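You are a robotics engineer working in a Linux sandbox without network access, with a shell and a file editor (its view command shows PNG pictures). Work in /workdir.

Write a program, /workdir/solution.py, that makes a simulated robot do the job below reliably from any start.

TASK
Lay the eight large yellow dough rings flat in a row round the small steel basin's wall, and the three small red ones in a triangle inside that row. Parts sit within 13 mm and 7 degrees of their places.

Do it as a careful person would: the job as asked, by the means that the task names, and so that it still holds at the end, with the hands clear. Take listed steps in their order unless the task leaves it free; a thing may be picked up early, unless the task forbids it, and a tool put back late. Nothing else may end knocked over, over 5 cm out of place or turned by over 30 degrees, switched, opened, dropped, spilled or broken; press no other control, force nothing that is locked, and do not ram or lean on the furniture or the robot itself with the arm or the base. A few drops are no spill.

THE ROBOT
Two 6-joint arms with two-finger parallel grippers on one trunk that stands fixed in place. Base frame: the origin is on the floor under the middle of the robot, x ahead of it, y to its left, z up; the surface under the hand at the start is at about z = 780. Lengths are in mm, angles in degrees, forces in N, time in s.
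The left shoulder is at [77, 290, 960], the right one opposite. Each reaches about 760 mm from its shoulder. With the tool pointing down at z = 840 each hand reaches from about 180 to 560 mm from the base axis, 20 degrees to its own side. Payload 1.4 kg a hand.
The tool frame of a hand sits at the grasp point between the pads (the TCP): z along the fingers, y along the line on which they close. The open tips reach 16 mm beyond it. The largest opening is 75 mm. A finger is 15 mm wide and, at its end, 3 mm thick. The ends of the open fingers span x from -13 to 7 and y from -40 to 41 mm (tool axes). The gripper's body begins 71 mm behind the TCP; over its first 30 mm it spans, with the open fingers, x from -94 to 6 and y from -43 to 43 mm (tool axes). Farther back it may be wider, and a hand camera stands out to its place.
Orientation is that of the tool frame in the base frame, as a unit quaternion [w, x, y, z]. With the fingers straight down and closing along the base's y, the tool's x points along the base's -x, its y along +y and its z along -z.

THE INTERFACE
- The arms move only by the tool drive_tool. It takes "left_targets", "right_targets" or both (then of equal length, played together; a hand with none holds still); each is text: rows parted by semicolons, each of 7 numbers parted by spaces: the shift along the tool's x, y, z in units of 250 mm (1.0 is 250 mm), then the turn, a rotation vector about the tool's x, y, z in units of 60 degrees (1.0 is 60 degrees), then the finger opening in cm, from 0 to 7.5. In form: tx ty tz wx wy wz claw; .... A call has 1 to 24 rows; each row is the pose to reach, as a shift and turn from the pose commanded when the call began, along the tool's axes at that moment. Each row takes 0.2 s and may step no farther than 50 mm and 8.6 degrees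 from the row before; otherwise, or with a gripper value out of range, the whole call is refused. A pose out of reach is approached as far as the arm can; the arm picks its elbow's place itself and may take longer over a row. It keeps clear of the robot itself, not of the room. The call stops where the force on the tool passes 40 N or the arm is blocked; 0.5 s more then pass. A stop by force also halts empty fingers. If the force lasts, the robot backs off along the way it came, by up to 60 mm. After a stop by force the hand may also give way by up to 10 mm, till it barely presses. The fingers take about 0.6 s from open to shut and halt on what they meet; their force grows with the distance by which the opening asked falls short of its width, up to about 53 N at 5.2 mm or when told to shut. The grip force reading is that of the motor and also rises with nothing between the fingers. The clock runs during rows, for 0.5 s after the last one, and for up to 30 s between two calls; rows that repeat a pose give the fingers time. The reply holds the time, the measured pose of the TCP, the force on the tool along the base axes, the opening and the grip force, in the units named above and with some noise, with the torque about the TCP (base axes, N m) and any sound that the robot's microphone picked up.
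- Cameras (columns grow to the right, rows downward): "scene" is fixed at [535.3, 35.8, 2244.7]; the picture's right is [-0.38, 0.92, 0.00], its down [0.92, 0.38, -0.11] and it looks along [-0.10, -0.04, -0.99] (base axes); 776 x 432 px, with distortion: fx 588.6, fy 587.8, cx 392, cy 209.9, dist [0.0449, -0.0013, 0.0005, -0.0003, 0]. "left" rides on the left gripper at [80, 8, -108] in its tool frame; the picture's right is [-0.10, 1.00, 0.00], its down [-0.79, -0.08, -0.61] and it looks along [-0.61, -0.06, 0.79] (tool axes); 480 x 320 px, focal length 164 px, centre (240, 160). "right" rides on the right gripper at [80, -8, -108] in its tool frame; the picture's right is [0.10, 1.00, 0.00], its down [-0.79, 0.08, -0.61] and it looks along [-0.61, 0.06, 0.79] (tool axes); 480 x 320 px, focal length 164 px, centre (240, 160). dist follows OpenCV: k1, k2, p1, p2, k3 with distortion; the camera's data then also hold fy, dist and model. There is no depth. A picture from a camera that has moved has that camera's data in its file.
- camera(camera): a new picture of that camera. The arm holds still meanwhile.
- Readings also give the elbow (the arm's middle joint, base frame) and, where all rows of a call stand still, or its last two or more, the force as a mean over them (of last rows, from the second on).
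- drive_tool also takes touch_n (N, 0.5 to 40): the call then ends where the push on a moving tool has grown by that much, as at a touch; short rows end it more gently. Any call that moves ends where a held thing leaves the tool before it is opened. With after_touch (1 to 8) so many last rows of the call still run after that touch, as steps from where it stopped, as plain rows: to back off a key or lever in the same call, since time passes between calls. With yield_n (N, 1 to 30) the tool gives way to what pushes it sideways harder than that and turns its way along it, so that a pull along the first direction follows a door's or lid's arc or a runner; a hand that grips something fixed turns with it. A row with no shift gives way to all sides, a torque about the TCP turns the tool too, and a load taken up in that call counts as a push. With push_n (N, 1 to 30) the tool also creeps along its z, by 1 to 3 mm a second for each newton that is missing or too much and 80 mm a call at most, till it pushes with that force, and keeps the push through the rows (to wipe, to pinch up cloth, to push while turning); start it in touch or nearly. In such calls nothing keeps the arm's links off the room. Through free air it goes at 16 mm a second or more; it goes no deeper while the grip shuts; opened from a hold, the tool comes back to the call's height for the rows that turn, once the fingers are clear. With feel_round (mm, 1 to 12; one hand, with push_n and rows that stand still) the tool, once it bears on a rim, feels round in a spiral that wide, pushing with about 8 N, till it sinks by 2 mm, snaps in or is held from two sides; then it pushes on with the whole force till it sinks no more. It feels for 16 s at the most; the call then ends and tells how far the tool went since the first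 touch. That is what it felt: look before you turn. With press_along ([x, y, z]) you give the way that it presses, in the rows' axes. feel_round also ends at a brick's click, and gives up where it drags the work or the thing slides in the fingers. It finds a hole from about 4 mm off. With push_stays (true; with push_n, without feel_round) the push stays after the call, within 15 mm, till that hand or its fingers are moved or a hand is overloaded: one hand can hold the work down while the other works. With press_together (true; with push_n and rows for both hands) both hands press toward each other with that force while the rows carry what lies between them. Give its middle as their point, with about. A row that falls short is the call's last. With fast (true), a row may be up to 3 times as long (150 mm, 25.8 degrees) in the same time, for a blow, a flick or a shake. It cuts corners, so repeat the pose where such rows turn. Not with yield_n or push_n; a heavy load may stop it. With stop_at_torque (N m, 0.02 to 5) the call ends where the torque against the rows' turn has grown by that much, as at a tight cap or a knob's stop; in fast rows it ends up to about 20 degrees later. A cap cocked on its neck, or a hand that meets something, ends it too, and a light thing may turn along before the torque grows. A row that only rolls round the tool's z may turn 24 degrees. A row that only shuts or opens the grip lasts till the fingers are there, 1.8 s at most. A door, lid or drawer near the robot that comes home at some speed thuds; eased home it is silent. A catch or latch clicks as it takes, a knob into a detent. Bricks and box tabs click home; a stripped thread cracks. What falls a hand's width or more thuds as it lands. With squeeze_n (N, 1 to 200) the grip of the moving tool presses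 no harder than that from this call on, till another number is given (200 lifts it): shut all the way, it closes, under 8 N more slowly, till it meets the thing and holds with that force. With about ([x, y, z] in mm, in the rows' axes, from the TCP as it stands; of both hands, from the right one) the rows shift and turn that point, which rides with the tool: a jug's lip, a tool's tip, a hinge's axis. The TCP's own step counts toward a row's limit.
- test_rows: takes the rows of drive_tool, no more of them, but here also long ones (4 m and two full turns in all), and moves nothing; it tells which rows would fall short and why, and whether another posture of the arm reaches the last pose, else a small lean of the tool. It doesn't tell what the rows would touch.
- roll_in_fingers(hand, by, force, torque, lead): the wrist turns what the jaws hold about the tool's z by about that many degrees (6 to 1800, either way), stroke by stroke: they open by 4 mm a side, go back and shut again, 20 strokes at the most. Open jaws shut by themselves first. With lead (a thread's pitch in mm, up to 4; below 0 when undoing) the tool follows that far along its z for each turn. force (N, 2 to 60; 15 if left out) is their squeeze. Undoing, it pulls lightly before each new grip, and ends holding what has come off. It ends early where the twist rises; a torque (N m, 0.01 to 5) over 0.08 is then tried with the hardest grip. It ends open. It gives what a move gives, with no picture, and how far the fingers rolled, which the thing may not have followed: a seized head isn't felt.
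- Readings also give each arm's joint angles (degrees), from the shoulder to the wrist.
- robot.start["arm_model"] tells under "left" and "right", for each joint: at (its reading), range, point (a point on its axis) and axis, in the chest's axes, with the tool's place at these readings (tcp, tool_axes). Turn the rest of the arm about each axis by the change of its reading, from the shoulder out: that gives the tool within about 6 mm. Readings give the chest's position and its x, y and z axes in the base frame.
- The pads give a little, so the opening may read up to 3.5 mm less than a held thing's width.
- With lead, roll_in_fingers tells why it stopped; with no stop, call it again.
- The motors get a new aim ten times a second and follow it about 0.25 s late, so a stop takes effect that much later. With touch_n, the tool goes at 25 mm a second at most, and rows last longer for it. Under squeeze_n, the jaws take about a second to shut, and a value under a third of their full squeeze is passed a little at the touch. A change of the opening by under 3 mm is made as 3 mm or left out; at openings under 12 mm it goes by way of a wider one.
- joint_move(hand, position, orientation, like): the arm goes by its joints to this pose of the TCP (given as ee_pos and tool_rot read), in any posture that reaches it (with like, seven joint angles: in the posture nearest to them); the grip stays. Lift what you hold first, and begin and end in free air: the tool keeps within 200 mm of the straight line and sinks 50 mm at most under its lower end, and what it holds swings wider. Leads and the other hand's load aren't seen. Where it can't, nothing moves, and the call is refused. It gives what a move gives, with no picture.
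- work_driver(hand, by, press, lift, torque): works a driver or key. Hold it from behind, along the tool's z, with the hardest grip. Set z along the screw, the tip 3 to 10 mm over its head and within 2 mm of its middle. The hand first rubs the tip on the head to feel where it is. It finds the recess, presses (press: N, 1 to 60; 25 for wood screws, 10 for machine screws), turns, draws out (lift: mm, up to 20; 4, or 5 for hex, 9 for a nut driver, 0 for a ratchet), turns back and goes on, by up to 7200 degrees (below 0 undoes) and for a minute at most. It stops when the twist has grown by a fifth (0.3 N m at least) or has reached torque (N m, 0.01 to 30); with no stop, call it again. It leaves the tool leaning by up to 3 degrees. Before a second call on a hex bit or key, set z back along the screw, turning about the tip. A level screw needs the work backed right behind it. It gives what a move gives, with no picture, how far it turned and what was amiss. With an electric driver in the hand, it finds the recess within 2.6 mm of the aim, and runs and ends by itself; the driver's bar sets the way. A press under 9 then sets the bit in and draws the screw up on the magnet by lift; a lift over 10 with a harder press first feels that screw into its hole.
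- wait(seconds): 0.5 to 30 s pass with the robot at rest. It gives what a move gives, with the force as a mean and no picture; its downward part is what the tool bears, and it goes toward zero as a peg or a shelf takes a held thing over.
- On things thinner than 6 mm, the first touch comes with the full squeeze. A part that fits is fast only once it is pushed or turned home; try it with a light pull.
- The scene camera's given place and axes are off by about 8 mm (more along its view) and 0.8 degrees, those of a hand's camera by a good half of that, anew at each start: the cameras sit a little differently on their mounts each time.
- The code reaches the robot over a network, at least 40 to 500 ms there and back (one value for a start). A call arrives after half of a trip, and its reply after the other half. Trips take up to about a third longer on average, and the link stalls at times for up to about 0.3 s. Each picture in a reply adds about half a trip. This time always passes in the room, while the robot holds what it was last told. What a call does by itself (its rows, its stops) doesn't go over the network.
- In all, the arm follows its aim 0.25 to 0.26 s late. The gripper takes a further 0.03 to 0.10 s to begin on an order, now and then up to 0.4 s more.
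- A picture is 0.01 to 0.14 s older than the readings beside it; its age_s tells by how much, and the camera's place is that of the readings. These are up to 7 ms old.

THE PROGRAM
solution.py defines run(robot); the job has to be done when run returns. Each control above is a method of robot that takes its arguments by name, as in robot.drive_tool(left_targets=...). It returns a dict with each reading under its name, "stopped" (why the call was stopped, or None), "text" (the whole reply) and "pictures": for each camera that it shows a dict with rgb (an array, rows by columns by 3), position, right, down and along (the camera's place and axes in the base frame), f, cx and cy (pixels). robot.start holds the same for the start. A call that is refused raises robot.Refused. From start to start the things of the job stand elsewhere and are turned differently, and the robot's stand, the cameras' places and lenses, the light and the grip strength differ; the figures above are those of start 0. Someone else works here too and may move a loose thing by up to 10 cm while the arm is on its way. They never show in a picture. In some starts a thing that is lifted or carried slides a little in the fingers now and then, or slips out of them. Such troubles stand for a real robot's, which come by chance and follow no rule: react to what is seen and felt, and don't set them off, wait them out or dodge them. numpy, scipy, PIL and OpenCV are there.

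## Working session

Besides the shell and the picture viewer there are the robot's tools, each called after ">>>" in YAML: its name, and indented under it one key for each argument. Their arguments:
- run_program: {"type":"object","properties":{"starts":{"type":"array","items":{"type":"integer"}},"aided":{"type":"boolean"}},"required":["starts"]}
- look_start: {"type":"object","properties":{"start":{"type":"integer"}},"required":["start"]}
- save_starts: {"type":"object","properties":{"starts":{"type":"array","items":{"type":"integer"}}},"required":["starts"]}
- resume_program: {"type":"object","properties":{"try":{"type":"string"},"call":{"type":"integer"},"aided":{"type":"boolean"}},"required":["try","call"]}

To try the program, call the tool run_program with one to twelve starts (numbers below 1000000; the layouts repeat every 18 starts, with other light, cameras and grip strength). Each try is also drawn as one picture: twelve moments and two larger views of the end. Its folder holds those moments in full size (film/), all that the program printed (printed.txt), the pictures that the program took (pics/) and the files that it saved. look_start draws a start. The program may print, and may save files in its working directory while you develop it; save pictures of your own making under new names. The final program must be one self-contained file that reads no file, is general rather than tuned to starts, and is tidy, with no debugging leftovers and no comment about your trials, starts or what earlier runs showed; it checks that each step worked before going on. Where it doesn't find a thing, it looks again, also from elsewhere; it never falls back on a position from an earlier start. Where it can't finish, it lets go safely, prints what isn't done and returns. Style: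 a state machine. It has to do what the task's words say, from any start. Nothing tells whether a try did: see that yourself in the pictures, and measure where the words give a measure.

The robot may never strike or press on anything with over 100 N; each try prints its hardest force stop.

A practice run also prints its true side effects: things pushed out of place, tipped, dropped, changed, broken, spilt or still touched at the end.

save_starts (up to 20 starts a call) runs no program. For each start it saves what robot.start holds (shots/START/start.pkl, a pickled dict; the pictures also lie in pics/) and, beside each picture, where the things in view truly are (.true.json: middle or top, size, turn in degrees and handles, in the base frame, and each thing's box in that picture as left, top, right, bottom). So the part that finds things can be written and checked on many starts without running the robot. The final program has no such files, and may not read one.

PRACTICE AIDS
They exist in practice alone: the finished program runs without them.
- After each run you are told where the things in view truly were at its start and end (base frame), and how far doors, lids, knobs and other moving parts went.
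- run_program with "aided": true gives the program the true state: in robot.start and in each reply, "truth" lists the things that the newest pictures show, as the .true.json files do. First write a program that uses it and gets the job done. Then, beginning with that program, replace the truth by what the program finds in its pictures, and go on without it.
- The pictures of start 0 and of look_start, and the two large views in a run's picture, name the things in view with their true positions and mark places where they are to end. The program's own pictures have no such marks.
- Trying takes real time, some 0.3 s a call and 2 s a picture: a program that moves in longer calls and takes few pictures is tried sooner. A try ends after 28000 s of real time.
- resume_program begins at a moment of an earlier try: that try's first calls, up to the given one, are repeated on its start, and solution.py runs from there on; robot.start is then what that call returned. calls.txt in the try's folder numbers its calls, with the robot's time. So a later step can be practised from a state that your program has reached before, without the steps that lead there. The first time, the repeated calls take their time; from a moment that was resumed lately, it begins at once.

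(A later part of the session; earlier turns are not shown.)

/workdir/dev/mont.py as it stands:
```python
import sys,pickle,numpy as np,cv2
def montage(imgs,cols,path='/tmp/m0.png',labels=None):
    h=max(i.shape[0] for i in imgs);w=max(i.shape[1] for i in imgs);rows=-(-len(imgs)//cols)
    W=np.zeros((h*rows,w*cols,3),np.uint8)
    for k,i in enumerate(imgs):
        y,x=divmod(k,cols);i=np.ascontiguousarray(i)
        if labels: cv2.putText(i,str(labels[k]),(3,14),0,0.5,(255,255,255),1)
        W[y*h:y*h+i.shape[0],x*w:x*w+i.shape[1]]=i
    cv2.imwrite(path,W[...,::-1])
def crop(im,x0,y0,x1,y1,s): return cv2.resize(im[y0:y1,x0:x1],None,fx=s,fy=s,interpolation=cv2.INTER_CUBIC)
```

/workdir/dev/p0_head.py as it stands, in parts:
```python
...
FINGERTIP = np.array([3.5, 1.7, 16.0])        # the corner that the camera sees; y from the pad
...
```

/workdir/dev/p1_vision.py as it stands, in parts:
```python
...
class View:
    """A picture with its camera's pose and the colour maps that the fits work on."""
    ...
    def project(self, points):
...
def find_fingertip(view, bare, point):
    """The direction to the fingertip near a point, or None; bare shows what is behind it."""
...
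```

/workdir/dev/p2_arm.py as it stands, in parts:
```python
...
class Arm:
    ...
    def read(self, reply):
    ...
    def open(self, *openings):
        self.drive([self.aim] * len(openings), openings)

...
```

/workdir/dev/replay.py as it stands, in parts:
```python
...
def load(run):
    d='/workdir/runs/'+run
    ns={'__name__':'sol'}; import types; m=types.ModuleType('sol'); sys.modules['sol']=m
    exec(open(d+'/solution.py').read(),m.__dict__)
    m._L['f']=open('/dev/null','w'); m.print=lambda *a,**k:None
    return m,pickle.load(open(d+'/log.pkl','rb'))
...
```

View /tmp/m0.png

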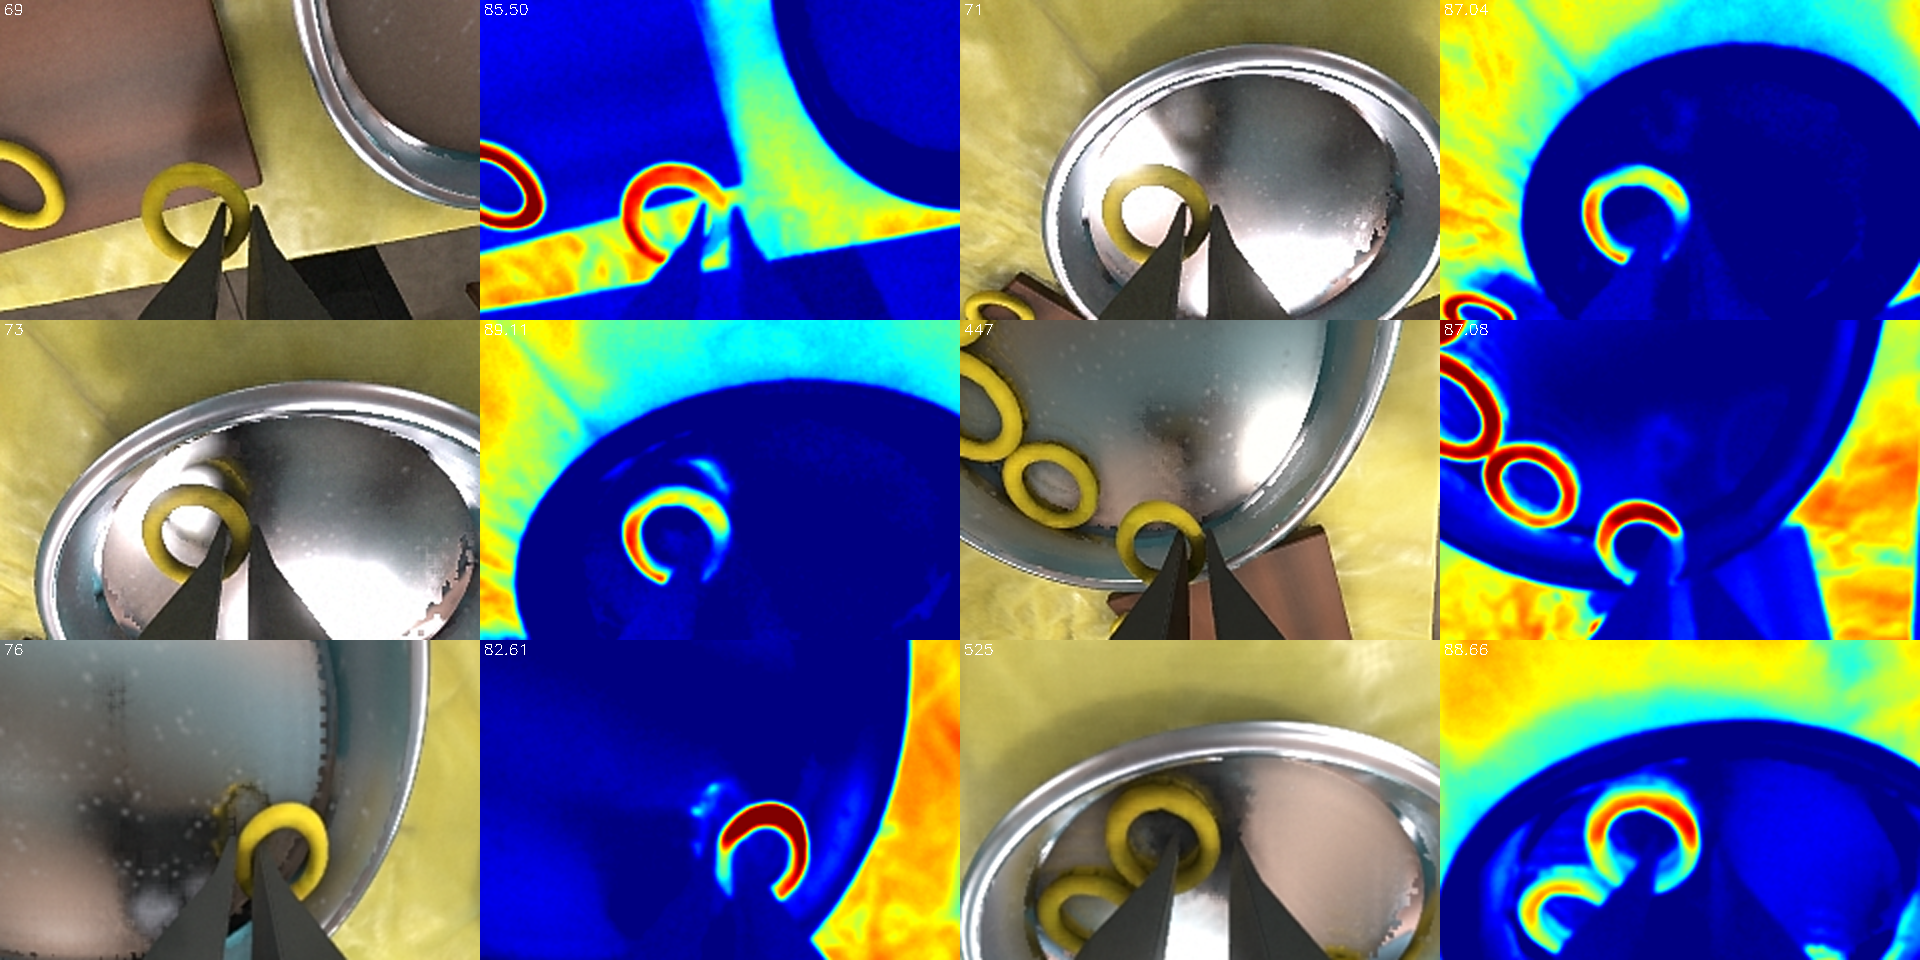

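```bash
cd /workdir/dev; python - <<'E'
import pickle,os
for run in ('016_start5',):
    print(os.listdir('/workdir/runs/'+run))
    print(open('/workdir/runs/'+run+'/printed.txt').read()[-3500:])
E
grep -h "mount" ../runs/0{09,10,11}*/dbg.txt | sed 's/.*pairs/pairs/; s/offsets.*//' | paste - - - -
```

```text
['film', 'calls.txt', 'solution.py', 'printed.txt', 'film.png']
[ 0.3 -1.1  1.2] 68.0:67.6/0.1(1.4) [-0.1 -0.8  1. ] [ 2.  -2.5 -0.8]
P2 50.0:49.5/1.3(2.4)! | 49.8:49.5/0.8(1.6)! | 49.5:49.1/1.6(1.9)! | 49.2:48.5/1.2(1.8)! | 50.0:49.3/1.1(2.1)! | 49.8:49.1/1.3(1.7)! | 49.5:49.4/1.4(1.6)!
P3 50.0:49.7/5.6(1.6) | 49.8:50.2/10.9(1.6) | 49.5:49.5/1.1(2.3)! | 49.2:49.7/1.1(2.3)! | 50.0:50.2/3.1(1.9)! | 49.8:49.5/0.9(1.8)! | 49.5:49.7/1.3(1.6)
P4 50.0:49.9/1.3(1.5) | 49.8:49.1/0.8(1.9)! | 49.5:49.4/0.9(2.1)! | 49.2:49.7/1.2(1.7) | 50.0:49.3/1.9(1.6) | 49.8:49.3/1.2(2.2)! | 49.5:49.7/1.6(1.6)
P5 56.5:56.6/0.0(1.1) 53.2:53.6/0.1(1.5) 50.0:49.1/1.7(1.3)! | 56.2:56.0/0.1(1.2) 53.0:53.0/0.1(1.6) 49.8:48.4/1.8(1.2)! | 56.0:56.2/0.1(1.2) 52.7:53.2/0.0(1.1) 49.5:49.5/1.4(1.0) | 55.8:55.4/0.1(1.2) 52.5:52.4/0.1(1.1) 49.2:49.7/1.2(1.5) | 56.5:56.6/0.1(1.0) 53.2:53.6/0.1(1.5) 50.0:49.7/1.2(1.3)! | 56.2:56.7/0.1(1.2) 53.0:52.6/0.0(1.5) 49.8:49.9/1.3(1.5) | 56.0:55.9/0.1(1.2) 52.7:52.9/0.0(1.1) 49.5:48.1/2.0(1.3)!
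P6 50.0:50.2/0.7(1.9) | 49.8:49.4/1.0(1.4)! | 49.5:49.7/0.9(1.6)! | 49.2:46.5/3.1(1.3)! | 50.0:49.8/1.2(1.3)! | 49.8:50.1/1.3(1.8) | 49.5:48.8/1.2(1.4)!
P7 50.0:49.3/1.4(1.7)! | 49.8:49.5/0.6(2.0)! | 49.5:49.7/1.9(1.6) | 49.2:50.1/1.6(1.4) | 50.0:50.2/2.0(1.4) | 49.8:48.1/2.0(1.8)! | 49.5:49.3/1.1(2.0)!

pairs 2 mount [1.2 1.7 1.8] 	pairs 7 mount None 	pairs 6 mount None 	pairs 7 mount None 
pairs 1 mount [0.3 0.9 0.1] 	pairs 4 mount None 	pairs 4 mount None 	pairs 3 mount [-0.3  2.  -0.7] 
pairs 3 mount [-9.3  0.3  2.9] 	pairs 6 mount None 	pairs 7 mount [-9.4  0.2  3.7] 	pairs 6 mount [-9.4  0.8  3.2] 
pairs 3 mount None 	pairs 3 mount None 	pairs 1 mount None 	pairs 3 mount [-4.7 -3.4  5.9] 
pairs 2 mount None 	pairs 7 mount None 	pairs 7 mount [1.4 2.  0.9] 	pairs 7 mount None 
pairs 1 mount [0.  0.9 0.2] 	pairs 5 mount None 	pairs 3 mount None 	pairs 3 mount [-0.7  1.8 -1.1] 
pairs 0 mount [2.1 1.2 2.6] 	pairs 5 mount None 	pairs 7 mount [ 4.7  1.7 -0.1] 	pairs 3 mount [3.6 1.9 0.8] 
pairs 0 mount [-3.  -1.6  1.9] 	pairs 2 mount [-3.7 -2.   1.3] 	pairs 2 mount [-4.1 -2.   1.1] 	pairs 2 mount [-5.4 -1.2  1.6] grep: ../runs/010*/dbg.txt: No such file or directory
```

```bash
cd /workdir/dev; export OMP_NUM_THREADS=1; cat > t_tmp.py <<'E'
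from mont import *
exec(''.join(open(f).read() for f in ('p0_head.py','p1_vision.py')))
np.set_printoptions(precision=1,suppress=True,linewidth=200)
ims=[];lab=[]
for run in ('011_start5','009_start8'):
  st,log=pickle.load(open(f'/workdir/runs/{run}/log.pkl','rb'))
  cams=[j for j,(n,k,r) in enumerate(log) if n=='camera' and k['camera']!='scene'][:16]
  for a,b in zip(cams[::2],cams[1::2]):
    sd=log[a][1]['camera']
    w,n=(View(log[j][2]['pictures'][sd]) for j in (a,b))
    R=Rotation.from_quat(np.roll(st[sd+'_tool_rot'],-1)).as_matrix();p=np.array(st[sd+'_ee_pos']);v0=View(st['pictures'][sd])
    w.position,w.axes=(v0.position-p)@R,R.T@v0.axes
    out=[]
    im=log[a][2]['pictures'][sd]['rgb'];big=crop(im,170,110,310,180,3)
    for side in (-1,1):
        tip=(FINGERTIP+(0,37.5,0))*(1,side,1)
        ray=find_fingertip(w,n,tip);out.append(None if ray is None else w.project(w.position+100*ray))
        if ray is not None: cv2.circle(big,tuple(np.int32((out[-1]-(170,110)+0.5)*3)),2,(255,0,0),-1)
    print(run,a,sd,out,w.project(tip))
    ims.append(big);lab.append(a)
montage(ims,4,labels=lab)
E
python t_tmp.py
```

```text
011_start5 8 left [None, array([282. , 140.4])] [283.7 138.6]
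011_start5 13 left [None, array([282. , 140.5])] [283.7 138.6]
011_start5 19 left [array([193.2, 147.9]), array([281.9, 140.5])] [283.7 138.6]
011_start5 24 left [None, array([281.7, 140.5])] [283.7 138.6]
011_start5 32 right [array([194.9, 137.8]), array([282.8, 145.4])] [283.4 145.9]
011_start5 38 right [None, None] [283.4 145.9]
011_start5 44 right [None, array([282.3, 145.3])] [283.4 145.9]
011_start5 49 right [array([194.8, 137.7]), array([282.4, 145.2])] [283.4 145.9]
009_start8 8 left [array([190.4, 139.7]), array([284.3, 131.8])] [283.7 139.2]
009_start8 13 left [None, array([284.5, 132.1])] [283.7 139.2]
009_start8 19 left [array([190.3, 139.7]), array([284.7, 132.3])] [283.7 139.2]
009_start8 24 left [array([190.3, 139.3]), array([284.5, 132.2])] [283.7 139.2]
009_start8 32 right [array([198.9, 137.8]), None] [283.9 145.7]
009_start8 38 right [array([198.7, 137. ]), None] [283.9 145.7]
009_start8 44 right [None, None] [283.9 145.7]
009_start8 49 right [array([198.7, 137.7]), array([290.8, 145.3])] [283.9 145.7]
```

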